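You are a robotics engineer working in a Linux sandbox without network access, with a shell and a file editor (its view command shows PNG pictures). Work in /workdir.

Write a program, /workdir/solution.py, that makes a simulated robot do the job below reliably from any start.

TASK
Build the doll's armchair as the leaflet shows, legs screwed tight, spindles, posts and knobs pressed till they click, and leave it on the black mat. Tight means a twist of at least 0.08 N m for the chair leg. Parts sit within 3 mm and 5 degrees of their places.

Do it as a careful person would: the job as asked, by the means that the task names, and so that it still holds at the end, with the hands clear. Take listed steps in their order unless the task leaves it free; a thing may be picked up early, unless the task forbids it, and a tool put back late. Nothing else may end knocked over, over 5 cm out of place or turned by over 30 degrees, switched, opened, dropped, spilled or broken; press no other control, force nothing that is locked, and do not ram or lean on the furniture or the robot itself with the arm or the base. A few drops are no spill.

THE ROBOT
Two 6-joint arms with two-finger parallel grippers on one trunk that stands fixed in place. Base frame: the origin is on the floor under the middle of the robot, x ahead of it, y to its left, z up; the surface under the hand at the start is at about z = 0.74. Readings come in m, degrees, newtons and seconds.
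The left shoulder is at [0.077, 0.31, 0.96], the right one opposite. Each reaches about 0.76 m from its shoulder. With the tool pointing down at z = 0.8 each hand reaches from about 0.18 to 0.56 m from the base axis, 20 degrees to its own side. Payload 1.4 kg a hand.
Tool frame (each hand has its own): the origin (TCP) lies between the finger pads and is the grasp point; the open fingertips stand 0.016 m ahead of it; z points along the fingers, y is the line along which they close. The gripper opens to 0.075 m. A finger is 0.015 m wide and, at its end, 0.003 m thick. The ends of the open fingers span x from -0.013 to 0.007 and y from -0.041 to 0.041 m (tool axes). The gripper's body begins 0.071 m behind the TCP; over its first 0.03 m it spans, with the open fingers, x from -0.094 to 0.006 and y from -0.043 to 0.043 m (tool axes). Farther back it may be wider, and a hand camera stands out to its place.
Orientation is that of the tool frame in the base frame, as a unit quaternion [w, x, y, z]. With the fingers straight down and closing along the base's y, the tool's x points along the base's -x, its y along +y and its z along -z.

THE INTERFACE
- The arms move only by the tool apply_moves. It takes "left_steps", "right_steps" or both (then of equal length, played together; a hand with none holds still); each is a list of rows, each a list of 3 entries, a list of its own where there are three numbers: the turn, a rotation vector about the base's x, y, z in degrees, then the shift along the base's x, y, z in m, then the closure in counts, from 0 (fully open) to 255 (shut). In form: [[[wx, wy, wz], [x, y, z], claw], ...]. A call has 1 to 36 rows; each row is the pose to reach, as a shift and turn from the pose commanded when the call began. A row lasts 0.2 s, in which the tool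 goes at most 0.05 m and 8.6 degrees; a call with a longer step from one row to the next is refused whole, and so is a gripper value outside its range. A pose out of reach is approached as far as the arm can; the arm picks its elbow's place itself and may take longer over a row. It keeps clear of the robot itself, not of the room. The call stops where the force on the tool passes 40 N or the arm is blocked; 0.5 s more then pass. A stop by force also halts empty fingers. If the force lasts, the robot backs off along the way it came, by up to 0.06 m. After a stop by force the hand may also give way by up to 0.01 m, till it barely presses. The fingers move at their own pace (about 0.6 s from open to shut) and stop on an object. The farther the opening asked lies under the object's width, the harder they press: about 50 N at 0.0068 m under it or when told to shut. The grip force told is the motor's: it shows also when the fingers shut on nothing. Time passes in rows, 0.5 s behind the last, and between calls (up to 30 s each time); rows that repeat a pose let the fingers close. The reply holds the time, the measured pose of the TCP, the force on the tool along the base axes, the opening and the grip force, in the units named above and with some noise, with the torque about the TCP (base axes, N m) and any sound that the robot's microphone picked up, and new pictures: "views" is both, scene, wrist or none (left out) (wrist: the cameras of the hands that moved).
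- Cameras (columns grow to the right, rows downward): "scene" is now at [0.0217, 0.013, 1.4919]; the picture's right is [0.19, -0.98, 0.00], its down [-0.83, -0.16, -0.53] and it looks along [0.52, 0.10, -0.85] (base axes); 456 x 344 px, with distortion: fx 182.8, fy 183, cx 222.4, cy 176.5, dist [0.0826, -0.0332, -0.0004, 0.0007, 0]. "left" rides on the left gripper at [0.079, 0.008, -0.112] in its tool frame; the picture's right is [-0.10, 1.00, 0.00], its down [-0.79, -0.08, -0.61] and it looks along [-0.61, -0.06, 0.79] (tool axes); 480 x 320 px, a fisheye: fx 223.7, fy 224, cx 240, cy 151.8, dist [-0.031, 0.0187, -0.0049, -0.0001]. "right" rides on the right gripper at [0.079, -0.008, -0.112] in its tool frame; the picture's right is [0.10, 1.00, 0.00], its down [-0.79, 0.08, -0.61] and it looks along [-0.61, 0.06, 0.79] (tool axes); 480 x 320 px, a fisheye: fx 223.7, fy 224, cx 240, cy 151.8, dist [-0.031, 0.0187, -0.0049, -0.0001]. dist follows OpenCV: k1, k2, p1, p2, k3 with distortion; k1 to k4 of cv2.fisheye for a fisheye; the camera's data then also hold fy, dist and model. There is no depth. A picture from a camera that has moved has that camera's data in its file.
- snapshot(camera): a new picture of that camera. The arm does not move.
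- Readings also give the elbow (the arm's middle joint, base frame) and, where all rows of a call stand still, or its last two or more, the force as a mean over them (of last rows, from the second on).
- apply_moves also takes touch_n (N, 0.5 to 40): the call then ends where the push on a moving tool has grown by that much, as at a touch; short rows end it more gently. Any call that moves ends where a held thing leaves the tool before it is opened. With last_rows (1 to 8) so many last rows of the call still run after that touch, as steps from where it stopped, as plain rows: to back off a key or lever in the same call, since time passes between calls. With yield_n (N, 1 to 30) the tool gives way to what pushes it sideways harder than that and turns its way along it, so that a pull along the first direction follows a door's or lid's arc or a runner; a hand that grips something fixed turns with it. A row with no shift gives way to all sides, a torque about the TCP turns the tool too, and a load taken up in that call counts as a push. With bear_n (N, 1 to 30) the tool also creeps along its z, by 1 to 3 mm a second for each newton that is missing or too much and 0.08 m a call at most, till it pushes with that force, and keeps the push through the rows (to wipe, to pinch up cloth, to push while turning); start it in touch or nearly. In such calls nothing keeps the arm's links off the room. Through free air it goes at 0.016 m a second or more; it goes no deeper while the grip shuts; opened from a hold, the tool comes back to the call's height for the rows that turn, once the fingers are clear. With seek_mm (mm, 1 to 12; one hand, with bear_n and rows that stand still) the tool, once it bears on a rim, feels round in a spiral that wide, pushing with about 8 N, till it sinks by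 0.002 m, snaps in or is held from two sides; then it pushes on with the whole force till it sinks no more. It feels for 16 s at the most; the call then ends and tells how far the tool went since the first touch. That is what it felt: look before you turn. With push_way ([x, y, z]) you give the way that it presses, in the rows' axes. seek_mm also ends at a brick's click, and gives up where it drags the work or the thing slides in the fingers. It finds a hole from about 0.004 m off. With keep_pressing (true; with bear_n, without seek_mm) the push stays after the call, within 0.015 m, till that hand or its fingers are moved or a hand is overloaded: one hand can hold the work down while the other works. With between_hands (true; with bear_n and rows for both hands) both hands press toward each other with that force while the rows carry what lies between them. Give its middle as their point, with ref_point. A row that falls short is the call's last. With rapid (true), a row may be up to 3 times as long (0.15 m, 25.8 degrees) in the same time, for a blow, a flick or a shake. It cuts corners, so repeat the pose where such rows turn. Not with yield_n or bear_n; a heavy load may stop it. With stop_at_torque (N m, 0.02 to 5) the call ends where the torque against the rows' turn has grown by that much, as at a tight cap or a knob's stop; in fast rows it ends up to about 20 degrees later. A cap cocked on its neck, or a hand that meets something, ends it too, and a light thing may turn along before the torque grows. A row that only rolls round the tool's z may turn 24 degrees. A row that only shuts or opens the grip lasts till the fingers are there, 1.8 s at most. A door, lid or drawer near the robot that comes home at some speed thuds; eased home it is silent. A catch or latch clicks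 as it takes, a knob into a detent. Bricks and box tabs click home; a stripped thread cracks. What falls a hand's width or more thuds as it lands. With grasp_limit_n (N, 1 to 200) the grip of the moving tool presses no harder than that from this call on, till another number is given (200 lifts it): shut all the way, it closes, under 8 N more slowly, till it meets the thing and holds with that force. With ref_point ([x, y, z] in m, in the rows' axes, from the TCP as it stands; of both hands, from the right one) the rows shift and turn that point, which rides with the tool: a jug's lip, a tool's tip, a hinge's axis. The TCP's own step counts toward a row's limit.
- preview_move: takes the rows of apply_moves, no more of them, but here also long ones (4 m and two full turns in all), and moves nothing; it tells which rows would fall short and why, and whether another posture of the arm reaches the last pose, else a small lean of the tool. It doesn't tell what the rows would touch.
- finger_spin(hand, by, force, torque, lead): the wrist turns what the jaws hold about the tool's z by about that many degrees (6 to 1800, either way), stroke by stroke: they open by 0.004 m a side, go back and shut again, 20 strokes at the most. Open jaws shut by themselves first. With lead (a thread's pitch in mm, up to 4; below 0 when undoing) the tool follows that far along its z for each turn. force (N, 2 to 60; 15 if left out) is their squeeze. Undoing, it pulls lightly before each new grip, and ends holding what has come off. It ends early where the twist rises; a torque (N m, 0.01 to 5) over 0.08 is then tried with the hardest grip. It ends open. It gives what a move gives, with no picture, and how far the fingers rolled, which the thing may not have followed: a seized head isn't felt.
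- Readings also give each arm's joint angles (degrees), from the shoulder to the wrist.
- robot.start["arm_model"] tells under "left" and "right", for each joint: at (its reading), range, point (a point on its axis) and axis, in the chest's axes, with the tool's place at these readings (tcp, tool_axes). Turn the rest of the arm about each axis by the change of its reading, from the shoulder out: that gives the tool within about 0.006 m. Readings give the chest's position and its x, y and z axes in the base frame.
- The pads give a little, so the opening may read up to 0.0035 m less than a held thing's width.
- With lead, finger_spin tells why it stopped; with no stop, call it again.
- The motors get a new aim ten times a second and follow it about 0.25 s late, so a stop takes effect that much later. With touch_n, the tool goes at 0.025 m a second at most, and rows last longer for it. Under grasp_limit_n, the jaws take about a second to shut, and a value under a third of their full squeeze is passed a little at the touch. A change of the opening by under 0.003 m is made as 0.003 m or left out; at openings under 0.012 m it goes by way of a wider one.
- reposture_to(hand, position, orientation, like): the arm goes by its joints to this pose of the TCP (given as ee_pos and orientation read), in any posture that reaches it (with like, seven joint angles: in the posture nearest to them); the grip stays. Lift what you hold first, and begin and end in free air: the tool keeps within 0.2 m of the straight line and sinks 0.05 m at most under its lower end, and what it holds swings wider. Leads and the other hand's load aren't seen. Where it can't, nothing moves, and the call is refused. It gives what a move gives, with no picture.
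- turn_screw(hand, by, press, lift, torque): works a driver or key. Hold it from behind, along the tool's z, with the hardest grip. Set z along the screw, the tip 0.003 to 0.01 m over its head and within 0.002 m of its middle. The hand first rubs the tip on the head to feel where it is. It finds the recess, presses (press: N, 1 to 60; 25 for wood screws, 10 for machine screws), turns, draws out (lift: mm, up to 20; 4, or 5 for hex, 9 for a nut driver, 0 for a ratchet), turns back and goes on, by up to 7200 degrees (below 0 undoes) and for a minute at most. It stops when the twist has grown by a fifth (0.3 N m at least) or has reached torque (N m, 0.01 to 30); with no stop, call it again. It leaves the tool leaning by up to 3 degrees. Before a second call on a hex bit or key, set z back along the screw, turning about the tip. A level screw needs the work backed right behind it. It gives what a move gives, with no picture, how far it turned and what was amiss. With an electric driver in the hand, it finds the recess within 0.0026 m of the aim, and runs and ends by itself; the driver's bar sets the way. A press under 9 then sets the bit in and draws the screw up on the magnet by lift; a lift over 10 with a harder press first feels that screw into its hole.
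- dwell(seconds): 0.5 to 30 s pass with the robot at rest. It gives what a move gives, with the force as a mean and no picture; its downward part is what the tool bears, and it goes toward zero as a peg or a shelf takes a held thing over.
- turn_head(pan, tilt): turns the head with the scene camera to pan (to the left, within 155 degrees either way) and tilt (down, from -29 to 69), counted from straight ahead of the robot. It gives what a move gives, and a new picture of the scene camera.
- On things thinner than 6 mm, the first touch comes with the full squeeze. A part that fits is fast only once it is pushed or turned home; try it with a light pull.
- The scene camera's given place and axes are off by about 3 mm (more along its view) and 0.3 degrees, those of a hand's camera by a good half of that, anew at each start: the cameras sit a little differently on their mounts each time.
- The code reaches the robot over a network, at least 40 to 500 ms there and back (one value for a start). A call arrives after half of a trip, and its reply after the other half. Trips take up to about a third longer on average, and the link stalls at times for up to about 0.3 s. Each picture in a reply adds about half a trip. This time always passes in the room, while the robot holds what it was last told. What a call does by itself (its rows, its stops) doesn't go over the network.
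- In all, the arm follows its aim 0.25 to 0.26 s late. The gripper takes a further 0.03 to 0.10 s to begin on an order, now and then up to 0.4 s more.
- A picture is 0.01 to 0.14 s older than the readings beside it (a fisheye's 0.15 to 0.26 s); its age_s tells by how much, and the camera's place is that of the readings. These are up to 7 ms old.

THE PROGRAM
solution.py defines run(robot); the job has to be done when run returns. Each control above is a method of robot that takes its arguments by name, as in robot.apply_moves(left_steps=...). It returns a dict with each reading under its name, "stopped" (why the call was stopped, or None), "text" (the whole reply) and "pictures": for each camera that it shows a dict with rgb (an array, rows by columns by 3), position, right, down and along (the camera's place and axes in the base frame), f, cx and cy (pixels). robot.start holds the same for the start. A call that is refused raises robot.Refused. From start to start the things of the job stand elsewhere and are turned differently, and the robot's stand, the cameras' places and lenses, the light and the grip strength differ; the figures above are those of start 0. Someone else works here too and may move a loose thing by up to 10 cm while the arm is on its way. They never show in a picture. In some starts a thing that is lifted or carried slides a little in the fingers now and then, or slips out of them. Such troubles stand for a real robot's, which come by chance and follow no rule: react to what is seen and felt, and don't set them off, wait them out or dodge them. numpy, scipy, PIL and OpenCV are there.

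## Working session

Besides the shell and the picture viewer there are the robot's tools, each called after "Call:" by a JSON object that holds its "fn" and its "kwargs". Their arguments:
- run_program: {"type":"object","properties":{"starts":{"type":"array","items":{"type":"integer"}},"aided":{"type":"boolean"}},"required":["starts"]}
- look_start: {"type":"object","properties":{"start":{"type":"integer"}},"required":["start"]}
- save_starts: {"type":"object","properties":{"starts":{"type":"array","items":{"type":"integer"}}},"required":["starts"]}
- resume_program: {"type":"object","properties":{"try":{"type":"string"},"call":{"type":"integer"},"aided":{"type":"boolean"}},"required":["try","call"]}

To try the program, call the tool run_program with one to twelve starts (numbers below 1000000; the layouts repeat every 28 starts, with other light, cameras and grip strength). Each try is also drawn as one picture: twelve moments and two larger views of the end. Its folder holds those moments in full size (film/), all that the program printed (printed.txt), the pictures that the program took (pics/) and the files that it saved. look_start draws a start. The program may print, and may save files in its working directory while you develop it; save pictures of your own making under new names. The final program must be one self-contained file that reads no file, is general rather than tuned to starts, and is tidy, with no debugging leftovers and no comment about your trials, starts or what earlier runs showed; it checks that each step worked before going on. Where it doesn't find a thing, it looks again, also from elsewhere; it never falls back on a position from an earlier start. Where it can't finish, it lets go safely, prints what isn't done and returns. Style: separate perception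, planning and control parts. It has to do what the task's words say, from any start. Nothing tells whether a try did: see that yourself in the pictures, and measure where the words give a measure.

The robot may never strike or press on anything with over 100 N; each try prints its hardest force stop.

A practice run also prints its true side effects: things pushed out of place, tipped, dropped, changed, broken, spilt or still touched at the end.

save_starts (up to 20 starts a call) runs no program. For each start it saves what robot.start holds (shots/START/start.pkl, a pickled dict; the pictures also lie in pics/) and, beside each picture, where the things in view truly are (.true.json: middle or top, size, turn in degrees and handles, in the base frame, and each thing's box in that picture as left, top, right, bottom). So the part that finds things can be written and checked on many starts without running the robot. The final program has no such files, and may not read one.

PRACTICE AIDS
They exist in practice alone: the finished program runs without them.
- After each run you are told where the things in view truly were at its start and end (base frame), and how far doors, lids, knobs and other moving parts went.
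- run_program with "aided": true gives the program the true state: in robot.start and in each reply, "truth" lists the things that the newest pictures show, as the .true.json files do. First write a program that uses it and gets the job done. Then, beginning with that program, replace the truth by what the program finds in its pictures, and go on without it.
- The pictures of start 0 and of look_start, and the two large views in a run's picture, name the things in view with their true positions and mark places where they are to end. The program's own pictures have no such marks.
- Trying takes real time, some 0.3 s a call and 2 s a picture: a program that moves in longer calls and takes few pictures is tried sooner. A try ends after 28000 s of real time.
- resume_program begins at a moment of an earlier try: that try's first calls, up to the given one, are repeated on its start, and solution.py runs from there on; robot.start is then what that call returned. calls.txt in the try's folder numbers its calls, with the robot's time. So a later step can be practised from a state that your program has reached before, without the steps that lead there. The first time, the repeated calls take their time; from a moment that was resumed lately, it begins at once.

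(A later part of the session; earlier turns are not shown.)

```bash
cd /workdir && cat src/g_control.py src/h1_skills.py
```

```text
# ======================================================================================
# Control: driving soft joints with friction to true poses.
# ======================================================================================

STIFFNESS = np.radians(vec(80, 80, 80, 10, 10, 10))
FRICTION = vec(0.35, 0.55, 0.75, 0.65, 0.6, 0.55)
FULL_OPENING = 0.075
FULL_SQUEEZE = 200


def claw_for(width):
    return int(np.interp(width, (0, 0.019, 0.0461, FULL_OPENING), (255, 190, 100, 0)))


def wind_up(linkage, q, force, point):
    """How many degrees the joints must be aimed past their place to exert a force at a point given in the tool's axes."""
    lever = linkage.tool(q)[:3, :3] @ point
    return linkage.jacobian(q).T @ np.r_[np.cross(lever, force), force] / STIFFNESS


class Servo:
    """Keeps track of what one arm was told, and aims its joints past their places by what friction takes."""

    def __init__(self, hand):
        self.hand, self.claw, self.trail = hand, 0, []
        self.squeeze, self.settings = FULL_SQUEEZE, {}
        self.bias, self.friction = np.zeros(6), FRICTION.copy()
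        self.forget()

    def load(self, q):
        """The wind-up for the force that the hand is to exert."""
        return np.zeros(6) if self.push is None else wind_up(self.hand.linkage, q, *self.push)

    def aims(self, path):
        """Joint aims for a path of joint vectors."""
        q, lag, out = self.hand.q, self.aim - self.hand.q - self.load(self.hand.q), []
        for step in path:
            lag = np.clip(lag + 5 * (step - q), self.bias - self.friction, self.bias + self.friction)
            out.append(step + lag + self.load(step))
            q = step
        return out

    def correction(self, goal, joints):
        """An aim that brings the chosen joints to the goal and leaves the others stuck."""
        q = self.hand.q
        way = np.sign(goal - q) * joints
        lag = self.aim - q - self.load(q) - self.bias
        lag = np.where(way == 0, lag, way * np.maximum(way * lag, 0.8 * self.friction))
        return q + (goal - q) * joints + lag + self.bias + self.load(q)

    def learn(self, way):
        """After a free move: how far the joints that moved this way stayed behind their aims."""
        lag = self.aim - self.hand.q - self.load(self.hand.q)
        miss = (lag - self.bias - way * self.friction) * np.abs(way)
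        if not self.sure:
            self.aim = self.sent = self.aim - miss
            self.sure = bool(np.abs(way).sum() >= 4)
        elif np.abs(miss).max() < 2:
            self.bias += 0.15 * miss
            self.friction = np.clip(self.friction + 0.08 * miss * way, 0.5 * FRICTION, 2 * FRICTION)

    def forget(self, reached=None):
        """The robot changed the aim by itself: to where the arm is, or to the last of so many rows that were in reach."""
        self.aim = self.sent = self.hand.q + self.bias if reached is None or self.push is None else self.trail[reached]
        self.queue, self.push, self.sure = [], None, False

    def enqueue(self, aims):
        self.queue += [(np.clip(aim, JOINT_LIMITS[:, 0] + 0.5, JOINT_LIMITS[:, 1] - 0.5), self.claw) for aim in aims]
        self.aim = self.queue[-1][0]

    def rows(self):
        """Rows for as much of the queue as one call takes."""
        base = last = self.hand.linkage.tool(self.sent)
        rows, self.trail = [], [self.sent]
        while self.queue and len(rows) < 36:
            aim, claw = self.queue[0]
            T = self.hand.linkage.tool(aim)
            rotvec = rotvec_of(T[:3, :3] @ base[:3, :3].T)
            if length(rotvec) > 150:
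                break
            if gap(last, T)[0] > 0.048 or length(rotvec - (rows[-1][0] if rows else 0)) > 8.4:
                self.queue.insert(0, ((self.sent + aim) / 2, claw))
                continue
            rows.append([rotvec.tolist(), (origin(T) - origin(base)).tolist(), claw])
            self.sent, last = self.queue.pop(0)[0], T
            self.trail.append(self.sent)
        return rows


def paced(hand, corners, step):
    """Joint vectors along straight ways through the corners, about step metres or a row's turn apart, easing in and out."""
    corners = np.vstack([hand.q, *corners])
    tools = hand.linkage.tool(corners)
    spans = np.maximum(np.linalg.norm(np.radians(np.diff(corners, axis=0)) * JOINT_LEVERS, axis=1) / step,
                       [gap(*pair)[1] / 7.3 + 1e-6 for pair in zip(tools, tools[1:])])
    marks = np.r_[0, np.cumsum(spans)]
    count = math.ceil(marks[-1]) + 2
    lengths = np.minimum(1, np.minimum(np.arange(count) + 1, count - np.arange(count)) / 3)
    along = np.cumsum(lengths) / lengths.sum() * marks[-1]
    return list(np.stack([np.interp(along, marks, column) for column in corners.T], 1))


class Rig:
    """The robot's controls, in terms of true poses."""

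    def __init__(self, robot, world):
        self.robot, self.world = robot, world
        self.servos = {hand: Servo(hand) for hand in world.hands}
        self.clicked = False

    def call(self, control, **arguments):
        try:
            reply = getattr(self.robot, control)(**arguments)
        except self.robot.Refused as refusal:
            for servo in self.servos.values():
                servo.forget()
            raise Stuck(f"{control} was refused: {refusal}") from refusal
        if "left_ee_pos" in reply:
            for hand in self.world.hands:
                hand.read(reply)
        self.clicked |= "click" in reply["text"] or "snap" in reply["text"].replace("snapshot", "")
        return reply

    def play(self, hand, aims, later=False):
        """Send joint aims, now or along with the next ones. Tells why the robot stopped, if it did."""
        servo = self.servos[hand]
        servo.enqueue(aims)
        while servo.queue and not later:
            reply = self.call("apply_moves", **{hand.side + "_steps": servo.rows()}, **servo.settings)
            servo.settings = {}
            if reply["stopped"]:
                servo.forget()
                return reply["stopped"]
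            if short := re.search(r"out of reach.*?row (\d+).*", reply["text"]):
                servo.forget(int(short[1]) - 1)
                hand.wariness += 0.005 * ("robot's body" in short[0])
                return short[0]
        return None

    def sweep(self, hand, corners, step, free=True):
        path, servo = paced(hand, corners, step), self.servos[hand]
        stopped = self.play(hand, servo.aims(path))
        if free and not stopped:
            last = path[-1] - path[max(len(path) - 4, 0)]
            servo.learn(np.sign(last) * (np.abs(last) > 0.5))
        return stopped

    def glide(self, hand, *poses, step=0.012, free=True):
        """Move the tool on straight lines through these poses."""
        corners, last = [], hand.T
        for T in poses:
            distance, angle = gap(last, T)
            count = int(max(distance / 0.015, angle / 5)) + 1
            corners += [blend(last, T, (i + 1) / count) for i in range(count)]
            last = T
        corners = hand.joints_for(np.array(corners))
        free_play = leeway(corners)
        if free_play[-1] < -3 or (free_play < -3).sum() > 2:
            raise Stuck(f"a straight move is out of the {hand.side} hand's reach")
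        return self.sweep(hand, np.clip(corners[free_play >= -3], *JOINT_LIMITS.T), step, free)

    def travel(self, hand, T, step=0.04):
        """Take the tool to a pose by a free way."""
        goal = hand.joints_for(T)
        if leeway(goal) < 0:
            raise Stuck(f"a pose is out of the {hand.side} hand's reach")
        stopped = self.sweep(hand, Space(self.world, hand).route(goal), step)
        miss = length(np.radians(goal - hand.q) * JOINT_LEVERS)
        if stopped or miss < 0.012:
            return stopped
        if miss > 0.025:
            self.servos[hand].forget()
        return self.sweep(hand, [goal], step)

    def settle(self, hand, T, points=((0, 0, 0.01),), within=0.0006, slack=0.002, tries=5):
        """Nudge the joints until points of the tool are level with where this pose has them, and about as high."""
        servo = self.servos[hand]
        for _ in range(tries):
            miss = carry(T, points) - carry(hand.T, points)
            if np.abs(miss[:, :2]).max() < within and np.abs(miss[:, 2]).max() < slack and gap(T, hand.T)[1] < 1.0:
                return True
            goal = hand.joints_for(T)
            if leeway(goal) < 0:
                return False
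            joints = np.abs(np.radians(goal - hand.q)) * JOINT_LEVERS > within / 3
            if self.play(hand, [servo.correction(goal, joints)] * 2):
                return False
        return False

    def exert(self, hand, force=None, point=None, rows=2, later=False):
        """Wind the joints up so that the hand exerts a force at a point that rides with it; with no force, relax."""
        servo = self.servos[hand]
        relaxed = servo.aim - servo.load(hand.q)
        if force is None:
            relaxed = np.clip(relaxed, hand.q + servo.bias - servo.friction, hand.q + servo.bias + servo.friction)
        servo.push = None if force is None else (vec(force), carry(inverse(hand.T), point))
        return self.play(hand, list(np.linspace(servo.aim, relaxed + servo.load(hand.q), rows + 1)[1:]), later)

    def push(self, hand, force, point):
        """Build up a force and take it off again within one call, since a call must not end with the arm far behind its aim."""
        servo, relaxed = self.servos[hand], self.servos[hand].aim
        self.exert(hand, force, point, rows=20, later=True)
        stopped = self.play(hand, [servo.aim] * 3 + list(np.linspace(servo.aim, relaxed, 11)[1:]))
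        servo.push = None
        return stopped

    @staticmethod
    def aim_for(hand, force, point):
        """The pose at which a hand is aimed while it exerts a force at a point."""
        return hand.linkage.tool(hand.q + wind_up(hand.linkage, hand.q, force, carry(inverse(hand.T), point))) @ hand.error_at(hand.q)

    def set_opening(self, hand, width, later=False):
        servo = self.servos[hand]
        servo.claw = claw_for(width)
        return self.play(hand, [servo.aim] * 2, later)

    def shut(self, hand, squeeze=FULL_SQUEEZE, later=False):
        servo = self.servos[hand]
        if squeeze != servo.squeeze:
            servo.squeeze, servo.settings = squeeze, {"grasp_limit_n": squeeze}
        return self.set_opening(hand, 0.0, later)

    def pictures(self, *cameras):
        return {name: self.call("snapshot", camera=name)["pictures"][name] for name in cameras}


# ======================================================================================
# Control: looking, travelling, taking hold and setting down.
# ======================================================================================

EMPTY_WIDTH = 0.003
LIGHT_SQUEEZE = 9
SURE = 0.5


class Lost(Stuck):
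    """A part is not where it should be."""

    def __init__(self, part):
        super().__init__(f"the {part.name} is not where it should be")
        self.part = part


def parking(hand):
    return tool_pose((0.22, 0.47 * hand.linkage.sign, 1.03), 30 * hand.linkage.sign, 30)


class Skills:
    def __init__(self, rig):
        self.rig, self.world, self.chair = rig, rig.world, rig.world.chair

    def look(self, cameras, *parts, least=FOUND):
        for part in self.world.track(self.rig.pictures(*cameras), parts, least):
            raise Lost(part)

    def eyes(self, hand, point):
        """A hand's camera, and the other's if that sees the point."""
        return [eye.side for eye in self.world.hands if eye is hand or eye.sees(point)]

    @staticmethod
    def check(hand, stopped):
        if hand.held and hand.width < EMPTY_WIDTH:
            raise Lost(hand.held)
        if stopped:
            raise (NoWay if "other arm" in stopped else Stuck)(f"the {hand.side} hand was stopped: {stopped}")

    def glide(self, hand, *poses, step=0.008, free=True):
        self.check(hand, self.rig.glide(hand, *poses, step=step, free=free))

    def travel(self, hand, T):
        """Take a hand to a pose by a free way. If there is none, the other hand is parked first."""
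        other = self.world.other(hand)
        try:
            self.check(hand, self.rig.travel(hand, T))
        except NoWay:
            if other.held:
                raise
            self.check(other, self.rig.travel(other, parking(other)))
            self.check(hand, self.rig.travel(hand, T))

    def park(self, hand):
        if gap(hand.T, parking(hand))[0] > 0.03:
            self.travel(hand, parking(hand))

    def make_way(self, hand, tools):
        """Park the other hand if it is near where this one is to go."""
        other = self.world.other(hand)
        space = Space(self.world, other)
        space.obstacles, space.floor = [thing for T in tools for thing in hand.body_at(T, FULL_OPENING)], []
        if space.clearance(other.q[None])[0] < 0.02:
            self.park(other)

    def post_watcher(self, hand, point, tools):
        """Bring the other hand's camera to where it sees a point from across this hand's line of sight, if there is such a place."""
        other = self.world.other(hand)
        bodies = [thing for T in tools for thing in hand.body_at(T, hand.width + 2 * RELEASE_GAP)]
        T = viewpoint(self.world, other, point, bodies + hand.things, across=point - hand.camera.position, part=hand.held)
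        if T is not None:
            with contextlib.suppress(NoWay):
                self.travel(other, T)

    def take(self, hand, grip, part, gap=FINGER_GAP):
        """Bring the open fingers round a part, correcting the way by what the hand's camera sees, and shut them."""
        def tool(distance):
            return part.T @ grip.pose @ shift(z=-distance)

        self.make_way(hand, stations(tool(0), LIFT))
        if hand.width > grip.width + 2 * gap + 0.004:
            self.rig.set_opening(hand, grip.width + 2 * gap)
        self.travel(hand, tool(BACK_OFF))
        self.rig.set_opening(hand, grip.width + 2 * gap)
        self.look([hand.side], part)
        self.glide(hand, tool(0.6 * BACK_OFF))
        self.look([hand.side], part, least=SURE if part.state == "loose" else FOUND)
        if gap < FINGER_GAP:
            self.rig.settle(hand, tool(0.6 * BACK_OFF), within=0.001, tries=3)
        self.glide(hand, tool(0.6 * BACK_OFF), tool(0))
        self.rig.settle(hand, tool(0), within=0.0015, slack=0.0015, tries=3)
        self.rig.shut(hand, FULL_SQUEEZE if grip.square else LIGHT_SQUEEZE)
        self.check_grip(hand, grip, part)
        part.taken_from, part.grip = part.T, grip
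        part.attach(hand)
        part.local = shift(y=-carry(part.local, origin(grip.pose))[1]) @ part.local
        part.state, hand.held = "held", part
        part.doubt = 2 * part.drift() if grip.square else part.doubt_on_bench(tilt=3, yaw=15, xy=0.004, z=0.001)

    @staticmethod
    def check_grip(hand, grip, part):
        if not (-0.005 if grip.square else -0.55 * grip.width) < hand.width - grip.width < 0.003 + 0.003 * (not grip.square):
            raise Lost(part)

    def take_as_planned(self, part, move):
        part.local = part.local @ inverse(part.T) @ move.source.pose
        self.take(move.hand, move.grip, part, move.source.gap)

    def pick_up(self, part, move):
        self.take_as_planned(part, move)
        self.glide(move.hand, shift(z=LIFT) @ move.hand.T, free=False)

    def release(self, part, gap, parent=None):
        """Open the fingers. The part stays where it is: on the bench, or on the chair."""
        hand = part.parent
        part.attach(parent)
        part.state, hand.held = "mounted" if parent else "loose", None
        part.doubt = 2 * part.drift()
        self.rig.set_opening(hand, hand.width + 2 * gap + 0.002)

    def withdraw(self, hand):
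        T = Space(self.world, hand).withdrawal(hand.T)
        if T is not None:
            self.glide(hand, T, free=False)

    def leave(self, part, place, gap=FINGER_GAP):
        """Let go of a part that has landed, and take it to lie as it does at a place close by."""
        self.release(part, gap)
        part.local = shift(*(part.middle - carry(place, part.shapes[0].centre))[:2]) @ place

    def put_down(self, part, place):
        hand = part.parent
        self.make_way(hand, stations(place @ inverse(part.local), LIFT))
        self.travel(hand, shift(z=LIFT) @ place @ inverse(part.local))
        self.world.track(self.rig.pictures(hand.side), [part] * part.grip.square)
        self.rig.settle(hand, shift(z=LIFT) @ place @ inverse(part.local), within=0.002, tries=3)
        self.glide(hand, shift(z=0.005) @ place @ inverse(part.local))
        self.glide(hand, shift(z=-0.001) @ place @ inverse(part.local), step=0.004, free=False)
        self.leave(part, place)
        self.withdraw(hand)
```

```bash
cd /workdir && cat src/d_world.py
```

```text
# ======================================================================================
# Perception: what the program believes about its hands, the workplace and the parts.
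# ======================================================================================

BACKLASH = vec(0.13, 0.06, 0.06, 0.1, 0.1, 0.08)
USUAL_POSTURE = vec(0, 30, 90, 30, 0, 0)
STRETCHED = vec(0, 70, 20, 50, 0, 0)
FOUND = 0.45


def widen(doubt, more):
    return np.linalg.cholesky(doubt @ doubt.T + more @ more.T + 1e-14 * np.eye(6))


class Misreading:
    """A Kalman filter for how far a hand truly is from where its motors read it, as a twist in the tool's axes."""

    LOCAL = spread(tilt=0.25, yaw=0.25, xy=0.0012, z=0.0012)
    TOOL = spread(tilt=2.5, yaw=2.5, xy=0.002, z=0.002)
    BASE = spread(tilt=0.3, yaw=0.4, xy=0.003, z=0.002)
    RANGE = 25.0

    def __init__(self, linkage):
        self.linkage, self.last = linkage, USUAL_POSTURE
        self.mean = np.zeros(self.features(self.last).shape[1])
        self.covariance = np.eye(len(self.mean))

    def features(self, q):
        """How the twist depends on the unknowns, at some joint angles or at each of a stack."""
        T, J, angle = self.linkage.tool(q), self.linkage.jacobian(q), np.radians(q)
        of_base, to_tool, of_tool = (np.tile(np.eye(6), q.shape[:-1] + (1, 1)) for _ in range(3))
        of_base[..., 3:, :3] = np.cross((origin(T) - self.linkage.foot)[..., None, :], np.eye(3))
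        to_tool[..., :3, :3] = to_tool[..., 3:, 3:] = T[..., :3, :3].swapaxes(-1, -2)
        per_degree = np.radians(to_tool @ J)
        waves = [0.6 + 0 * q, 0.6 * np.sin(angle), 0.6 * np.cos(angle), 0.25 * np.sin(2 * angle), 0.25 * np.cos(2 * angle),
                 1.2 * J[..., 5, :]]
        return np.concatenate([of_tool @ self.LOCAL, of_tool @ self.TOOL, to_tool @ of_base @ self.BASE]
                              + [per_degree * wave[..., None, :] for wave in waves], -1)

    def _kept(self, q):
        """How much of each unknown carries over from the last posture to these joint angles."""
        kept = np.ones(q.shape[:-1] + self.mean.shape)
        kept[..., :6] = 0.97 * np.exp(-np.linalg.norm(q - self.last, axis=-1, keepdims=True) / self.RANGE)
        return kept

    def _moved_to(self, q):
        kept = self._kept(q)
        return kept * self.mean, np.outer(kept, kept) * self.covariance + np.diag(1 - kept ** 2)

    def twist(self, q):
        return (self.features(q) @ (self._kept(q) * self.mean)[..., None])[..., 0]

    def doubt(self, q):
        H = self.features(q)
        return np.linalg.cholesky(H @ self._moved_to(q)[1] @ H.T)

    def learn(self, q, twist, doubt):
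        """Take over what a picture made of the expected twist."""
        H, (mean, covariance) = self.features(q), self._moved_to(q)
        before = H @ covariance @ H.T
        gain = covariance @ H.T @ np.linalg.inv(before)
        self.mean = mean + gain @ (twist - H @ mean)
        self.covariance = covariance - gain @ (before - doubt @ doubt.T) @ gain.T
        self.last = q


class Hand(Frame):
    """An arm and its gripper. The frame is the true pose of the tool."""

    def __init__(self, side, reply):
        super().__init__(np.eye(4))
        self.side, self.linkage = side, Linkage(side)
        self.misreading = Misreading(self.linkage)
        self.held, self.q, self.shunned, self.wariness = None, None, [], 0.0
        self.read(reply)
        mount = inverse(self.reading) @ View.reported(reply["pictures"][side])
        self.camera = Frame(mount, spread(0.2, 0.2, 0.0018, 0.0018), self)

    def read(self, reply):
        quaternion = np.roll(reply[self.side + "_orientation"], -1)
        motors = self.linkage.joints(pose(reply[self.side + "_ee_pos"], Rotation.from_quat(quaternion).as_matrix()))
        self.q = motors if self.q is None else np.clip(self.q, motors - BACKLASH, motors + BACKLASH)
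        self.reading = self.linkage.tool(self.q)
        self.width = reply[self.side + "_gripper_width"]
        self.force = vec(reply.get(self.side + "_mean force", reply[self.side + "_wrist_force"]))
        self.torque = vec(reply[self.side + "_ft_torque"])
        self.local, self.doubt = self.reading @ self.error_at(self.q), self.misreading.doubt(self.q)
        self.things = self.body(self, self.q, self.width)

    def body(self, tool, q, width):
        """The fingers, the housing, the camera's case and the links, for a tool frame and its joint angles."""
        frames = self.linkage.links(q)
        things = [Thing("finger", shapes, shift(y=sign * width / 2), parent=tool) for sign, shapes in FINGERS.items()]
        things += [Thing("housing", HOUSING, np.eye(4), parent=tool), Thing("camera", CAMERA, np.eye(4), parent=tool)]
        return things + [Thing("link", shapes, frames[joint] @ place) for joint, place, shapes in LINKS]

    def body_at(self, T, width):
        return self.body(Frame(T), self.rough_joints(T), width)

    def sees(self, point, within=0.35):
        sight = carry(inverse(self.camera.T), point)
        return length(sight) < within and angle_between(sight, vec(0, 0, 1)) < 45

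    def learn(self):
        self.misreading.learn(self.q, twist_of(inverse(self.reading) @ self.local), self.doubt)

    def error_at(self, q):
        return pose_of(self.misreading.twist(q))

    def rough_joints(self, T):
        """About what the joints read when the tool is truly at this pose, or at each of a stack."""
        return self.linkage.joints(T @ inverse(self.error_at(USUAL_POSTURE)))

    def joints_for(self, T):
        q = self.rough_joints(T)
        for _ in range(2):
            q = self.linkage.joints(T @ inverse(self.error_at(np.where(np.isnan(q), STRETCHED, q))))
        return q


class Part(Thing):
    """A part of the kit. Its state is unseen, racked, loose, held or mounted.

    It is done once it is fast in its place. It is elusive if it has just been missed although it was there.
    """

    def __init__(self, name, local=None, parent=None, state="unseen"):
        super().__init__(name, SHAPES[name], np.eye(4) if local is None else local, np.zeros((6, 6)), parent)
        self.state = state
        self.turned, self.pressed, self.done, self.elusive, self.taken_from, self.grip = 0.0, 0, False, False, None, None

    @property
    def middle(self):
        return carry(self.T, self.shapes[0].centre)

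    @property
    def lengthwise(self):
        return np.eye(3)[np.ptp(self.shapes[0].probes[:, :3], axis=0).argmax()]

    @property
    def pins(self):
        """The points at which the part meets the chair, in its own axes."""
        return vec([shape.centre for shape in self.shapes if isinstance(shape, Hole) and shape.normal[2] < 0] or [(0, 0, 0)])

    def doubt_on_bench(self, **sizes):
        return seen_from(pose(-self.middle) @ self.T, spread(**sizes))

    def drift(self):
        """How the part may have moved unseen since the last picture."""
        if self.state == "held":
            turned = 4.0 if self.name == "knob" else 1.0 if self.name == "seat" else 0.35
            return seen_from(self.local, np.diag(np.r_[np.radians([turned, max(turned, 1.0), turned]), 0.0008, 0.0002, 0.0008]))
        if self.state == "loose":
            return self.doubt_on_bench(tilt=0.1, yaw=1.0, xy=0.0015, z=0.0002)
        return spread(tilt=0.4, xy=0.0004, z=0.0002)


class World:
    def __init__(self, reply):
        self.hands = [Hand(side, reply) for side in ("left", "right")]
        self.station = Frame(shift(z=TABLE))
        self.head = None
        self.mat, self.bench, self.border = (Thing(name, shapes, np.eye(4), parent=self.station) for name, shapes in
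                                             (("mat", MAT), ("bench", BENCH), ("border", BENCH_BORDER)))
        self.leaflet = Thing("leaflet", LEAFLET, shift(0.17), parent=self.station)
        self.pedestal = Thing("pedestal", PEDESTAL, np.eye(4))
        self.racks, self.parts = [], [Part(name) for name in ("seat", "arm", "arm", "crest", "knob", "knob")]
        self.chair = self.parts[0]
        for middle, (depth, width, height), foot, pitch, rods in RACKS:
            rack = Thing("rack", [Board(oblong(depth, width), 0, height, "rack")], shift(*millimetres(middle)), parent=self.station)
            self.racks.append(rack)
            self.parts += [Part(name, pose(millimetres(0, pitch * (i - (len(rods) - 1) / 2), foot)), rack, "racked")
                           for i, name in enumerate(rods)]

    def other(self, hand):
        return self.hands[hand is self.hands[0]]

    def assembly(self, part):
        """A part and all that is mounted on it."""
        return [other for other in self.parts if part in other.lineage()]

    def balls(self, part):
        """Balls that stand for a part and all that is mounted on it, in its own axes."""
        return np.vstack([carry_probes(inverse(part.T) @ other.T, other.probes) for other in self.assembly(part)])

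    def hand_for(self, name):
        """The hand on the side where the spare parts of a kind are."""
        sides = [part.position[1] for part in self.parts if part.name == name and part.state in ("racked", "loose")]
        return self.hands[bool(sum(sides) < 0)]

    def occupant(self, seating):
        """The part that is in a place on the chair, home or not; None if there is none."""
        for part in self.parts:
            if part.name == seating.name and part.state in ("held", "mounted"):
                offset = carry(inverse(self.chair.T @ seating.pose), part.position)
                if length(offset[:2]) < 0.012 and offset[2] < seating.mouths[0] - 0.003:
                    return part
        return None

    def surroundings(self):
        fixtures = [self.mat, self.bench, self.border, self.leaflet, self.pedestal] + self.racks
        return fixtures + [part for part in self.parts if part.state != "unseen"]

    def foreseen(self):
        """The world as it may be near the end: the racks are empty, and the chair stands anywhere on the mat."""
        later, chair = copy.copy(self), Part("seat", self.station.T, state="loose")
        chair.shapes = CHAIR_ROOM
        later.parts = [chair] + [part for part in self.parts[1:] if part.state == "loose"]
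        return later

    def scene(self, view):
        """All that may show in a view."""
        return self.surroundings() + view.bodies

    def view(self, name, picture):
        """A view. That of a hand's camera holds only until a hand is moved; that of the scene camera keeps."""
        if name == "scene":
            view = View(picture, np.eye(4), parent=self.head)
            view.bodies = [thing for hand in self.hands for thing in hand.body(Frame(hand.T), hand.q, hand.width)]
        else:
            view = View(picture, np.eye(4), parent=self.hands[name == "right"].camera)
            view.bodies = [thing for hand in self.hands for thing in hand.things if (thing.name, hand.side) != ("camera", name)]
        return view

    def match(self, views, hands, subjects):
        """Fit hands and parts to views. The workplace and the racked rods are the landmarks."""
        matched = [self.mat, self.bench] + self.racks + [part for part in self.parts if part.state == "racked"]
        matched += [part for part in self.parts if part not in matched and any(s in part.lineage() for s in subjects)]
        return fit(hands + subjects, [(view, matched, self.scene(view)) for view in views])

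    def track(self, pictures, subjects=(), least=FOUND):
        """Bring the hands and these parts up to date with new pictures. Gives the parts that are not about where they were."""
        views, subjects = [self.view(name, picture) for name, picture in pictures.items()], list(subjects)
        hands = [hand for hand in self.hands if any(hand in frame.lineage() for frame in views + subjects)]
        priors = [(frame, frame.local, frame.doubt) for frame in hands + subjects]
        missing = []
        for boldness in (1, 6, 0) if priors else ():
            for frame, local, doubt in priors:
                frame.local = local
                frame.doubt = doubt if frame in hands else widen(doubt, frame.drift() * (boldness if frame in missing else 1))
            sought = [part for part in subjects if boldness or part not in missing]
            outlines = self.match(views, hands, sought)
            if boldness:
                missing = [part for part in sought if share_found(outlines, self.assembly(part)) < least / (1 + part.elusive)]
            if not missing:
                break
        for hand in hands:
            hand.learn()
        return missing

    def calibrate(self, hand, picture):
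        """Find how a camera sits on its hand, from the fingers in its picture."""
        view = self.view(hand.side, picture)
        tips = [Thing("finger", finger.shapes[:2], finger.local, parent=hand) for finger in hand.things[:2]]
        return fit([hand.camera], [(view, tips, self.scene(view))])

    def survey(self, picture):
        """Find the workplace and the leaflet in a picture of the scene camera. Tells whether that worked."""
        self.head = Frame(View.reported(picture), spread(0.3, 0.3, 0.003, 0.005))
        view = self.view("scene", picture)
        self.station.local, self.station.doubt = pose(find_mat(view)), spread(yaw=2, xy=0.008)
        landmarks = [self.mat, self.bench] + self.racks + [part for part in self.parts if part.state == "racked"]
        found = fit([self.head, self.station], [(view, landmarks, self.scene(view))], 4)[0].support()[0] > 0.5
        tried = []
        for y, yaw in itertools.product((-0.08, 0, 0.08), (-9, 9)):
            self.leaflet.local, self.leaflet.doubt = shift(0.215, y) @ turn(z=yaw), spread(yaw=5, xy=0.03)
            outline = fit([self.leaflet], [(view, [self.leaflet], self.scene(view))], 4)[0]
            tried.append((np.prod(outline.support()), self.leaflet.local))
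        self.leaflet.local = max(tried, key=lambda trial: trial[0])[1]
        return found

    def evidence(self, view, part, name=None):
        """Where a view shows the material of a part, or that of the parts of some name on it."""
        scene = [thing for thing in self.scene(view) if thing not in self.assembly(part)] + [Thing("beyond", BEYOND_BENCH, self.station.T)]
        return Evidence(view, scene, SHAPES[name or part.name][0], TABLE + 0.01)

    def is_gone(self, part, view):
        """Whether a view shows bare bench where a loose part is believed to lie."""
        return self.evidence(view, part).likeness(part.shapes[0], part.T[None])[0] < -0.3

    def on_bench(self, points, margin=0.0):
        local = carry(inverse(self.station.T), points)[..., :2]
        return ((local > BENCH_SPAN[0] + margin) & (local < BENCH_SPAN[1] - margin)).all(-1)

    def bench_spots(self):
        """Points all over the bench in front of the leaflet at which a small part may lie."""
        spots = carry(self.station.T, [(x, y, 0.01) for x in np.arange(-0.21, 0.3, 0.015) for y in np.arange(-0.465, 0.47, 0.015)])
        free = np.min([thing.clearance(spots) for thing in self.surroundings()], axis=0) > 0.007
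        behind, beside, _ = carry(inverse(self.leaflet.T), spots).T
        return spots[free & ((behind < 0) | (np.abs(beside) > 0.22))]

    def floor_at(self, point):
        return MAT_TOP if np.abs(carry(inverse(self.station.T), point)[:2]).max() < MAT_SIDE / 2 else TABLE

    def stands_on_mat(self):
        feet = carry(inverse(self.station.T) @ self.chair.T, millimetres([(x, y, -118) for x, y in STUDS]))
        return self.chair.T[2, 2] > 0.99 and np.abs(feet[:, :2]).max() < MAT_SIDE / 2 - 0.005

    def have_room(self, part, points):
        """At which of some points the middle of a part would not be inside something else."""
        others = self.racks + [other for other in self.parts if other.state != "unseen" and other is not part]
        return np.min([other.clearance(points) for other in others], axis=0) > 0.004

    def guesses(self, part, evidence, near=None, within=1.0):
        """The likeliest ways for a part to lie where a view shows its material."""
        shape, found = part.shapes[0], []
        for rank, rest in enumerate(RESTS[part.name]):
            spots = evidence.view.on_level(evidence.pixels, TABLE + carry(rest, shape.centre)[2])
            spots = spots[self.on_bench(spots) & (near is None or np.linalg.norm((spots - near)[:, :2], axis=1) < within)]
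            pitch = max(0.003, shape.radius / 18)
            spots = spots[np.unique(np.round(spots / pitch), axis=0, return_index=True)[1]]
            spots = spots[self.have_room(part, spots)]
            yaws = turns(2, np.arange(0, 180, 7.5 if shape.radius > 0.02 else 45))
            for some in np.array_split(spots, 1 + len(spots) // 100) if len(spots) else []:
                poses = (np.array([shift(x, y, self.floor_at((x, y, 0))) for x, y, _ in some])[:, None] @ yaws @ rest).reshape(-1, 4, 4)
                scores = evidence.likeness(shape, poses) - 0.02 * rank - 0.1 * ~self.on_bench(origin(poses), 0.025)
                found += [(scores[i], poses[i]) for i in scores.reshape(len(some), -1).argmax(1) + len(yaws) * np.arange(len(some))]
        return sorted(found, key=lambda guess: -guess[0])

    def candidates(self, part, view, near=None, within=1.0):
        """Poses at distinct places where a view seems to show a part, the likeliest first."""
        found, middle = [], part.shapes[0].centre
        for score, T in self.guesses(part, self.evidence(view, part), near, within):
            if score > 0.3 and all(length(carry(T, middle) - carry(other, middle)) > 0.018 for other in found):
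                found.append(T)
        return found

    def identify(self, part, view, guesses):
        """Try the ways in which a part may lie about some guessed poses, and keep the one that suits the view best.

        Gives the share of its outline that is found then.
        """
        shape, tried = part.shapes[0], []
        sizes = np.ptp(shape.probes[:, :3], axis=0)
        step, doubt = (180, 4) if sizes.max() > 2 * np.median(sizes) else (30, 10)
        part.state = "loose"
        for guess, (rank, rest) in itertools.product(guesses, enumerate(RESTS[part.name])):
            middle, along = carry(guess, shape.centre), heading(rest[:3, :3] @ part.lengthwise)
            for yaw in heading(guess[:3, :3] @ part.lengthwise) + np.arange(0, 360, 360 if upright_turning(part, rest) else step):
                stand = Frame(shift(*middle[:2], self.floor_at(middle)) @ turn(z=yaw), spread(yaw=doubt, xy=0.005))
                stand.doubt[3, 3] *= 2.5 if step == 180 else 1
                part.parent, part.local = stand, turn(z=-along) @ rest
                share, count = fit([stand], [(view, [part], self.scene(view))], 4)[0].support()
                share *= self.have_room(part, part.middle[None])[0]
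                tried.append(((share - 0.5 - 0.03 * (rank > 0)) * count, share * count / (count + 2), part.T))
        _, share, part.local = max(tried, key=lambda trial: trial[0])
        part.parent = None
        part.doubt = part.drift()
        return share

    def find_between_pads(self, part, pictures, swings, slides):
        """Find how a held part has swung and slid, from guesses at both. Tells whether it was found; if not, the old belief stays."""
        views, parts, before = [self.view(name, picture) for name, picture in pictures.items()], self.assembly(part), part.local
        tried = [(FOUND, before)]
        for angle, x, z in itertools.product(swings, slides, slides):
            part.local = shift(x, 0, z) @ turn(y=angle) @ before
            part.doubt = seen_from(part.local, np.diag(np.r_[np.radians([3, 6, 3]), 0.006, 0.0005, 0.006]))
            tried.append((share_found(fit([part], [(view, parts, self.scene(view)) for view in views], 4), parts), part.local))
        share, part.local = max(tried, key=lambda trial: trial[0])
        part.doubt = 2 * part.drift()
        return share > FOUND

    def chair_rests(self):
        """The ways in which the chair can lie; it has more of them once it has its legs."""
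        count, sides = len(self.assembly(self.chair)), [turn(x=180 - SIDE_ANGLE) @ turn(z=yaw) for yaw in (0, 90)]
        attitudes = [turn(x=180)] * (count <= 5) + [np.eye(4)] * (count >= 5) + sides * (count == 5)
        return [resting(self.balls(self.chair), SHAPES["seat"][0].centre, T) for T in attitudes]

    def chair_guesses(self, views):
        """Distinct poses in which the chair would best cover what some views show of its woods."""
        seat, found = SHAPES["seat"][0], []
        legs = [carry(part.local, part.probes[:, :3]) for part in self.assembly(self.chair) if part.name == "leg"]
        rim = halo(seat)[np.abs(halo(seat)[:, 2] - seat.centre[2]) < 0.008]
        woods = [(self.evidence(view, self.chair), self.evidence(view, self.chair, "leg")) for view in views]
        for rest in self.chair_rests():
            spots = np.vstack([dark.view.on_level(dark.pixels, MAT_TOP + carry(rest, seat.centre)[2]) for dark, _ in woods])
            spots = np.unique(np.round(spots[self.on_bench(spots, 0.05), :2] / 0.01), axis=0) * 0.01
            places = np.array([shift(x, y, MAT_TOP) for x, y in spots]).reshape(-1, 4, 4)
            for yaw in range(0, 360, 10) if len(places) else []:
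                poses = places @ turn(z=yaw) @ rest
                scores = sum(dark.filling(0.9 * seat.probes[:, :3], poses) - 0.5 * dark.filling(rim, poses)
                             + (light.filling(np.vstack(legs), poses) if legs else 0) for dark, light in woods)
                found.append((scores.max(), poses[scores.argmax()]))
        guesses = []
        for _, T in sorted(found, key=lambda guess: -guess[0]):
            if all(gap(T, other)[0] > 0.02 or gap(T, other)[1] > 15 for other in guesses) and len(guesses) < 12:
                guesses += [T, T @ turn(z=180)]
        return guesses

    def locate_chair(self, views):
        """Search some views for the chair, best liking it turned as before. Tells whether it was found; if not, the old belief stays."""
        chair, parts, before = self.chair, self.assembly(self.chair), self.chair.local
        tried, guesses = [(0.0, chair.state, before)], [before] * (chair.state != "unseen") + self.chair_guesses(views)
        chair.state = "loose"
        for chair.local in guesses:
            chair.doubt = chair.doubt_on_bench(tilt=1.5 * (abs(chair.T[2, 2]) < 0.9) + 0.2, yaw=5, xy=0.007, z=0.0015)
            outlines = fit([chair], [(view, parts, self.scene(view)) for view in views], 4)
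            share = share_found(outlines, parts) - 0.04 * gap(before, chair.local)[1] / 180
            tried.append(((share - FOUND) * sum(len(outline.points) for outline in outlines), "loose", chair.local))
        merit, chair.state, chair.local = max(tried, key=lambda trial: trial[0])
        chair.doubt = 2 * chair.drift()
        return merit > 0


def upright_turning(part, T):
    return isinstance(part.shapes[0], Turning) and abs(T[2, 2]) > 0.9
```

```bash
cd /workdir && cat src/h2_finding.py src/h3_fitting.py
```

```text
# ======================================================================================
# Control: searching for the workplace and for the parts.
# ======================================================================================

RECOGNISED = 0.66
HEAD_POSES = [(0, 55), (-15, 62), (15, 48)]


class Finder(Skills):
    def scene_view(self):
        return self.world.view("scene", self.rig.pictures("scene")["scene"])

    def survey(self):
        """Find the workplace, how the cameras sit on the hands, and how far off the hands' readings are."""
        world, rig = self.world, self.rig
        for hand in world.hands:
            rig.sweep(hand, [hand.joints_for(parking(hand))], 0.04)
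        heads = iter(HEAD_POSES)
        while not world.survey(rig.pictures("scene")["scene"]):
            pan, tilt = next(heads, (None, None))
            if pan is None:
                raise Stuck("the workplace is not found")
            rig.call("turn_head", pan=pan, tilt=tilt)
        self.spot_chair()
        middle = world.station.position
        for hand in world.hands:
            for opening in (FULL_OPENING, 0.025):
                rig.set_opening(hand, opening)
                world.calibrate(hand, rig.pictures(hand.side)[hand.side])
            side = hand.linkage.sign
            for T in (tool_pose((middle[0] - 0.1, middle[1] + 0.15 * side, 0.97), -15 * side, 15),
                      tool_pose((middle[0] - 0.08, middle[1] + 0.03 * side, 0.9), -30 * side, 25)):
                self.travel(hand, T)
                self.look([hand.side])
            self.park(hand)

    def recognise(self, part, view, guesses):
        """Whether a view shows a part, and no other of the same wood, about one of these poses. If not, the old belief stays."""
        belief, least = (part.state, part.parent, part.local, part.doubt), RECOGNISED
        alike = {other.name: other for other in self.world.parts
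                 if other.state == "unseen" and other.name != part.name and other.shapes[0].material == part.shapes[0].material}
        for other in alike.values() if guesses else []:
            part.state = "unseen"
            rivals = self.world.candidates(other, view, carry(guesses[0], part.shapes[0].centre), 0.03)[:1]
            least = max(least, self.world.identify(other, view, rivals) if rivals else 0)
            other.state = "unseen"
        if guesses and self.world.identify(part, view, guesses) > least:
            return True
        part.state, part.parent, part.local, part.doubt = belief
        return False

    def spot_chair(self):
        """Search for the chair without moving a hand. Tells whether it was found."""
        pictures = self.rig.pictures("scene", *[hand.side for hand in self.world.hands if hand.sees(self.chair.middle, 0.45)])
        self.world.track(pictures)
        return self.world.locate_chair([self.world.view(name, picture) for name, picture in pictures.items()])

    def peer(self, point, distance, across=None, part=None):
        """Bring a free hand's camera to where it sees a point well. Gives that hand, or None."""
        for hand in sorted(self.world.hands, key=lambda hand: length(point - hand.linkage.foot)):
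            T = None if hand.held else viewpoint(self.world, hand, point, None, distance, across, part)
            if T is not None:
                with contextlib.suppress(NoWay):
                    self.travel(hand, T)
                    return hand
        return None

    def close_view(self, point, distance, across=None, part=None):
        hand = self.peer(point, distance, across, part)
        if hand is None:
            return None
        pictures = self.rig.pictures(hand.side)
        self.world.track(pictures)
        return self.world.view(hand.side, pictures[hand.side])

    def inspect(self, part, guess):
        """Look closely at where a part seems to lie, until it is seen from its side. Tells whether it is there."""
        shape, seen = part.shapes[0], False
        for _ in range(3):
            point = carry(guess, shape.centre)
            view = self.close_view(point, 0.13 + shape.radius, guess[:3, :3] @ part.lengthwise, part)
            if view is None or not self.recognise(part, view, self.world.candidates(part, view, point, 0.04)[:1]):
                break
            guess, seen = part.T, True
            if abs(unit(point - view.position) @ guess[:3, :3] @ part.lengthwise) < 0.55:
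                break
        return seen

    def views_of_bench(self, part):
        """Ever more views to search for a part in: from the head, and then from the hands, until all of the bench is shown.

        The hands look first at what is hidden from the head, and near where the part was last or where its like lie.
        """
        alike = [other.position for other in self.world.parts if other.name == part.name and other.state == "loose"]
        near = part.middle if part.taken_from is not None else alike[0] if alike else self.world.station.position
        for hand in self.world.hands:
            if not hand.held:
                self.park(hand)
        view, spots = self.scene_view(), self.world.bench_spots()
        spots = spots[np.argsort(np.linalg.norm((spots - near)[:, :2], axis=1) + 0.35 * view.bares(spots - (0, 0, 0.005), self.world.scene(view)))]
        yield view
        while len(spots):
            view, distances = self.close_view(spots[0], 0.22), np.linalg.norm(spots - spots[0], axis=1)
            if view is None:
                spots = spots[distances > 0.04]
                continue
            shown = view.bares(spots - (0, 0, 0.005), self.world.scene(view)) & (np.linalg.norm(spots - view.position, axis=1) < 0.38)
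            spots = spots[~shown & (distances > 0.02)]
            yield view

    def search(self, part, views):
        """Inspect the places where some views seem to show a part, new places first. Tells whether it was found."""
        tried = []

        def visits(guess):
            return sum(length(carry(guess, part.shapes[0].centre) - carry(other, part.shapes[0].centre)) < 0.02 for other in tried)

        for view in views:
            for guess in sorted(self.world.candidates(part, view)[:12], key=visits)[:3]:
                if visits(guess) < 2:
                    tried.append(guess)
                    if self.inspect(part, guess):
                        return True
        return False

    def find(self, part):
        if not self.search(part, self.views_of_bench(part)):
            raise Stuck(f"the {part.name} is not found")

    def find_chair(self):
        """Search for the chair, and make sure from close by of how it lies."""
        if self.spot_chair() or any(self.world.locate_chair([view]) for view in self.views_of_bench(self.chair)):
            self.peer(self.chair.middle, 0.26, part=self.chair)
            if self.spot_chair():
                return
        raise Stuck("the chair is not found")

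    def find_loose_parts(self, thoroughly=False):
        """Look for the parts that have not been seen, and for those that have gone from where they lay."""
        for hand in self.world.hands:
            self.park(hand)
        view = self.scene_view()
        for part in sorted(self.world.parts[1:], key=lambda part: -np.ptp(part.shapes[0].probes[:, :3], axis=0).prod()):
            if part.state == "loose" and self.world.is_gone(part, view):
                part.state, part.taken_from = "unseen", part.T
            if part.state == "unseen" and not self.search(part, [view]) and (thoroughly or part.name != "knob"):
                self.search(part, self.views_of_bench(part))

    def find_in_hand(self, part):
        """Find how a part has slid and swung between the fingers."""
        hand = part.parent
        self.post_watcher(hand, part.middle, [])
        pictures = self.rig.pictures(*self.eyes(hand, part.middle))
        self.world.find_between_pads(part, pictures, (0, 15, -15, 30, -30, 50, -50, 75, -75), (0, 0.01, -0.01))

    def is_in_place(self, part):
        """Whether a part that was missed in its rack or on the chair is there after all, seen from another side."""
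        nearest = min(self.world.hands, key=lambda hand: length(hand.position - part.middle))
        hand = self.peer(part.middle, 0.2, part.middle - nearest.camera.position, part)
        parts = [part, self.chair] if part.state == "mounted" else [part]
        return hand is not None and part not in self.world.track(self.rig.pictures(hand.side), parts)

    def find_again(self, part):
        if part.state == "held":
            self.find_in_hand(part)
        elif part is self.chair:
            self.find_chair()
        elif not (self.inspect(part, part.T) if part.state == "loose" else part.state != "unseen" and self.is_in_place(part)):
            part.attach(None)
            part.state, part.turned, part.done, part.taken_from = "unseen", 0.0, False, part.T
            self.find(part)


# ======================================================================================
# Control: fitting parts, screwing legs and turning the chair over.
# ======================================================================================

DOWN = vec(0, 0, -1)
STROKE_OPENING = 0.040
THREAD_PITCH = 0.001
THREAD_LENGTH = 0.003
SURELY_FREE = 1020
CLICKING = ("spindle", "tall post", "short post", "knob")
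FIRM_PUSHES = (19, 25, 32)
GENTLE_PUSHES = (4, 8)


class Fitter(Skills):
    def tool_for(self, part, home, height):
        """The pose of the tool with which a held part is so high above its home, which is given in the chair's axes."""
        return self.chair.T @ home @ shift(z=height) @ inverse(part.local)

    def height_of(self, part, home):
        return carry(inverse(self.chair.T @ home) @ part.T, part.pins)[:, 2].max()

    def home_of(self, part, seating):
        """The pose of a part when it is home. It keeps the way that it faces as far as its symmetry allows."""
        facing, step = heading((inverse(self.chair.T @ seating.pose) @ part.T)[:3, 0]), SYMMETRY[part.name]
        return seating.pose @ turn(z=step * round(facing / step) if step else facing)

    def watch(self, part):
        """Bring a held part and the chair up to date."""
        self.look(self.eyes(part.parent, part.position), part, self.chair)

    def present(self, part, move, seating):
        """Hold a part just above the place where it meets the chair, in sight of the other hand's camera."""
        hand, home, mouth = move.hand, inverse(self.chair.T) @ move.target.pose, seating.mouths[0]
        tools = [self.tool_for(part, home, height) for height in (mouth + 0.02, mouth / 2, 0)]
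        self.make_way(hand, tools)
        self.travel(hand, tools[0])
        self.post_watcher(hand, origin(move.target.pose @ shift(z=seating.mouths[:2].mean())), tools)
        part.doubt = widen(part.doubt, 3 * part.drift())
        self.watch(part)
        if leeway(hand.joints_for(np.array([self.tool_for(part, home, height) for height in (mouth, 0)]))).min() < 1:
            raise Stuck(f"the {part.name} cannot be fitted in this grip")
        self.rig.clicked, part.pressed = False, 0
        self.glide(hand, self.tool_for(part, home, mouth + 0.02), self.tool_for(part, home, mouth + 0.005))

    def scrub(self, part, home, mouth):
        """Rub a part round in a widening spiral on the rim that it has landed on, pressing lightly."""
        hand, twist = part.parent, 1.2 * (len(part.pins) > 1)
        spiral = [turn(z=angle) @ shift(0.0006 + angle / 600000) @ turn(z=twist * math.sin(angle / 130) - angle)
                  for angle in range(0, 1081, 45)]
        self.rig.exert(hand, 2.5 * DOWN, part.position, later=True)
        self.glide(hand, *[self.tool_for(part, home @ offset, mouth - 0.002) for offset in spiral],
                   self.tool_for(part, home, mouth - 0.005), step=0.002, free=False)
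        self.rig.exert(hand, later=True)

    def engage(self, part, home, mouth):
        """Lower a part past a height at which it may catch. If it lands on the rim, scrub; if that fails, lift it and aim anew."""
        hand = part.parent
        for _ in range(5):
            if self.height_of(part, home) > mouth + 0.008:
                self.glide(hand, self.tool_for(part, home, mouth + 0.005), step=0.006, free=False)
            self.watch(part)
            if self.height_of(part, home) > mouth:
                self.rig.settle(hand, self.tool_for(part, home, mouth + 0.003), carry(part.local, part.pins), within=0.0007, tries=4)
            self.glide(hand, self.tool_for(part, home, mouth - 0.007), step=0.003, free=False)
            if self.height_of(part, home) > mouth - 0.003:
                self.scrub(part, home, mouth)
            if self.height_of(part, home) < mouth - 0.003:
                return
            self.glide(hand, self.tool_for(part, home, mouth + 0.004), step=0.004, free=False)
            part.doubt = widen(part.doubt, 2 * part.drift())
        raise Stuck(f"the {part.name} does not find its place")

    def press(self, part, home):
        """Push harder and harder, until the part has clicked or, if it is one that does not click, is down."""
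        hand, clicks = part.parent, part.name in CLICKING
        forces = FIRM_PUSHES if clicks else GENTLE_PUSHES
        for force in forces:
            if self.rig.clicked if clicks else self.height_of(part, home) < 0.0007:
                break
            self.make_way(hand, [self.rig.aim_for(hand, share * force * DOWN, part.middle) for share in (0.3, 0.65, 1)])
            part.pressed += force == FIRM_PUSHES[-1]
            if self.rig.push(hand, force * DOWN, part.middle):
                break
        self.check(hand, self.rig.exert(hand, rows=6))
        part.done = clicks and self.rig.clicked

    def insert(self, part, seating):
        """Take a held part down to its home from wherever it is on the way there, and let go of it."""
        hand, home = part.parent, self.home_of(part, seating)
        for mouth in seating.mouths:
            if self.height_of(part, home) > mouth - 0.003:
                self.engage(part, home, mouth)
        self.glide(hand, self.tool_for(part, home, 0.001 if part.name == "leg" else -0.001), step=0.004, free=False)
        if part.name != "leg":
            self.press(part, home)
        if part.name in CLICKING and not part.done:
            part.doubt = widen(part.doubt, 3 * part.drift())
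            self.watch(part)
            if self.height_of(part, home) > seating.mouths[0] - 0.003:
                raise Stuck(f"the {part.name} is not in its hole")
        self.release(part, FINGER_GAP if part.name == "leg" else RELEASE_GAP, self.chair)
        part.local = home
        self.withdraw(hand)
        if part.name != "leg" and not part.done:
            self.verify(part, home, hand)

    def verify(self, part, home, hand):
        """Make sure by sight that a part is home which has not clicked: it has no click, or it has twice taken the hardest push."""
        part.doubt = spread(tilt=2, yaw=1, xy=0.0007, z=0.003)
        self.look(self.eyes(hand, part.position), part, self.chair)
        distance, angle = gap(part.local, home)
        if part.name in CLICKING and part.pressed < 2 or distance > 0.002 or angle > 3:
            raise Stuck(f"the {part.name} is not home")
        part.local, part.done = home, True

    def screw(self, leg, seating):
        """Turn a leg stroke by stroke, until it is so tight that it drags the seat round while it is pressed down."""
        def follow_thread():
            leg.local = seating.pose @ shift(z=max(THREAD_LENGTH - THREAD_PITCH * leg.turned / 360, 0))

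        def tools(*angles):
            follow_thread()
            return [pose(leg.position, facing) @ turn(z=first - angle) @ grip.pose for angle in angles]

        def arc(start, end, free=False):
            self.glide(hand, *tools(*np.linspace(start, end, int(abs(end - start) / 10) + 2)[1:]), step=0.022, free=free)

        def drags_seat(angle):
            """Go on with a stroke in small steps. Gives the angle reached, and whether the seat has come along."""
            self.look([hand.side], self.chair)
            before = heading(self.chair.T[:3, 0])
            while angle < span - 6:
                step = min(12, span - angle)
                arc(angle, angle + step)
                angle, leg.turned = angle + step, leg.turned + step
                self.chair.local = turn_about(leg.position, DOWN * step / 3) @ self.chair.local
                self.chair.doubt = widen(self.chair.doubt, seen_from(inverse(leg.local), spread(yaw=5)))
                self.look([hand.side], self.chair)
                if wrap(before - heading(self.chair.T[:3, 0])) > 4:
                    return angle, True
            return angle, False

        follow_thread()
        (hand, grip, first, span), facing = plan_strokes(self.world, leg), leg.T[:3, :3]
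        self.make_way(hand, tools(*np.linspace(0, span, 5)))
        self.rig.set_opening(hand, STROKE_OPENING, later=True)
        entry = Space(self.world, hand, STROKE_OPENING).withdrawal(*tools(span / 2))
        if entry is None:
            raise Stuck("no way to a leg")
        entry = inverse(*tools(span / 2)) @ entry
        self.travel(hand, tools(span / 2)[0] @ entry)
        self.look([hand.side], leg, self.chair)
        self.glide(hand, tools(span / 2)[0] @ entry, *tools(*np.linspace(span / 2, 0, 10)), step=0.014)
        while leg.turned < 2 * SURELY_FREE:
            self.look([hand.side], self.chair)
            self.rig.settle(hand, *tools(0), within=0.0012, tries=3)
            angle = min(span, max(SURELY_FREE - leg.turned, 0))
            leg.turned += angle
            self.rig.shut(hand, later=True)
            self.rig.exert(hand, DOWN * (2 if angle == span else 5), leg.position, later=True)
            arc(0, angle)
            self.check_grip(hand, grip, leg)
            if angle < span:
                angle, leg.done = drags_seat(angle)
            self.rig.exert(hand, later=True)
            self.rig.set_opening(hand, STROKE_OPENING, later=not leg.done)
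            if leg.done:
                return self.withdraw(hand)
            arc(angle, 0, free=True)
        raise Stuck("a leg does not get tight")

    def hangs_firmly(self, hand):
        """Look at the chair in a hand. Tells whether it is seen, and has not swung far between the pads."""
        self.chair.doubt = widen(self.chair.doubt, 2 * self.chair.drift())
        pictures = self.rig.pictures(hand.side, "scene")
        seen = (not self.world.track(pictures, [self.chair])
                or self.world.find_between_pads(self.chair, pictures, (0, 15, -15), (0, 0.012, -0.012, 0.024, -0.024)))
        return seen and gap(self.chair.local, inverse(self.chair.grip.pose))[1] < 30

    def tumble(self, turnover, landing):
        """Take the chair, carry it along a path with its weight borne, and land it. If it swings away, take it back."""
        hand, grip, path = turnover.hand, turnover.grip, turnover.path

        def bear(*poses, step=0.012):
            tools = np.array(poses) @ inverse(self.chair.local)
            if leeway(hand.rough_joints(tools)).min() < 1:
                tools = np.array(poses) @ grip.pose
            self.glide(hand, *tools, step=step, free=False)
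            trail.extend(tools)

        self.make_way(hand, path[::3] @ grip.pose)
        self.take(hand, grip, self.chair)
        trail, as_taken = [hand.T], self.chair.local
        self.rig.exert(hand, -CHAIR_WEIGHT * DOWN, carry(self.chair.T, CHAIR_MIDDLE), rows=4, later=True)
        for poses in ([shift(z=HOVER) @ self.chair.T], path[1:5], path[5:9], [*path[9:-1], shift(z=HOVER) @ landing]):
            bear(*poses)
            if not self.hangs_firmly(hand):
                self.chair.local = as_taken
                self.glide(hand, *trail[::-1], free=False)
                raise Lost(self.chair)
        bear(shift(z=-0.002) @ landing, step=0.004)
        self.rig.exert(hand, rows=3)

    def carry_by_leg(self, turnover):
        """Move the chair, or lay it on its side. It lands first right under the leg that is held, so that nothing twists that leg loose."""
        hand, end = turnover.hand, turnover.path[-1]
        held, axis = origin(end @ turnover.grip.pose), end[:3, 2]
        self.tumble(turnover, turn_about(held, 1.5 * axis * np.sign(np.cross(axis, origin(end) - held)[2])) @ end)
        self.leave(self.chair, end)
        self.withdraw(hand)
        self.chair.doubt = self.chair.doubt_on_bench(tilt=2, yaw=3, xy=0.004, z=0.001)
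        self.look([hand.side, "scene"], self.chair)

    def stand_up(self, turnover):
        """Stand the chair on two feet, and let it down on the others with the lower finger."""
        hand, end, side = turnover.hand, turnover.path[-1], lying_side(self.chair)
        self.tumble(turnover, end)
        self.leave(self.chair, end, (FORK_OPENING - turnover.grip.width) / 2)
        self.chair.local, way = lowering(self.chair.T, hand.T, side, turnover.tipped)
        self.glide(hand, *way, step=0.006, free=False)
        self.chair.doubt = self.chair.doubt_on_bench(tilt=0.3, yaw=3, xy=0.005, z=0.001)
        self.withdraw(hand)
        self.look([hand.side, "scene"], self.chair)
```

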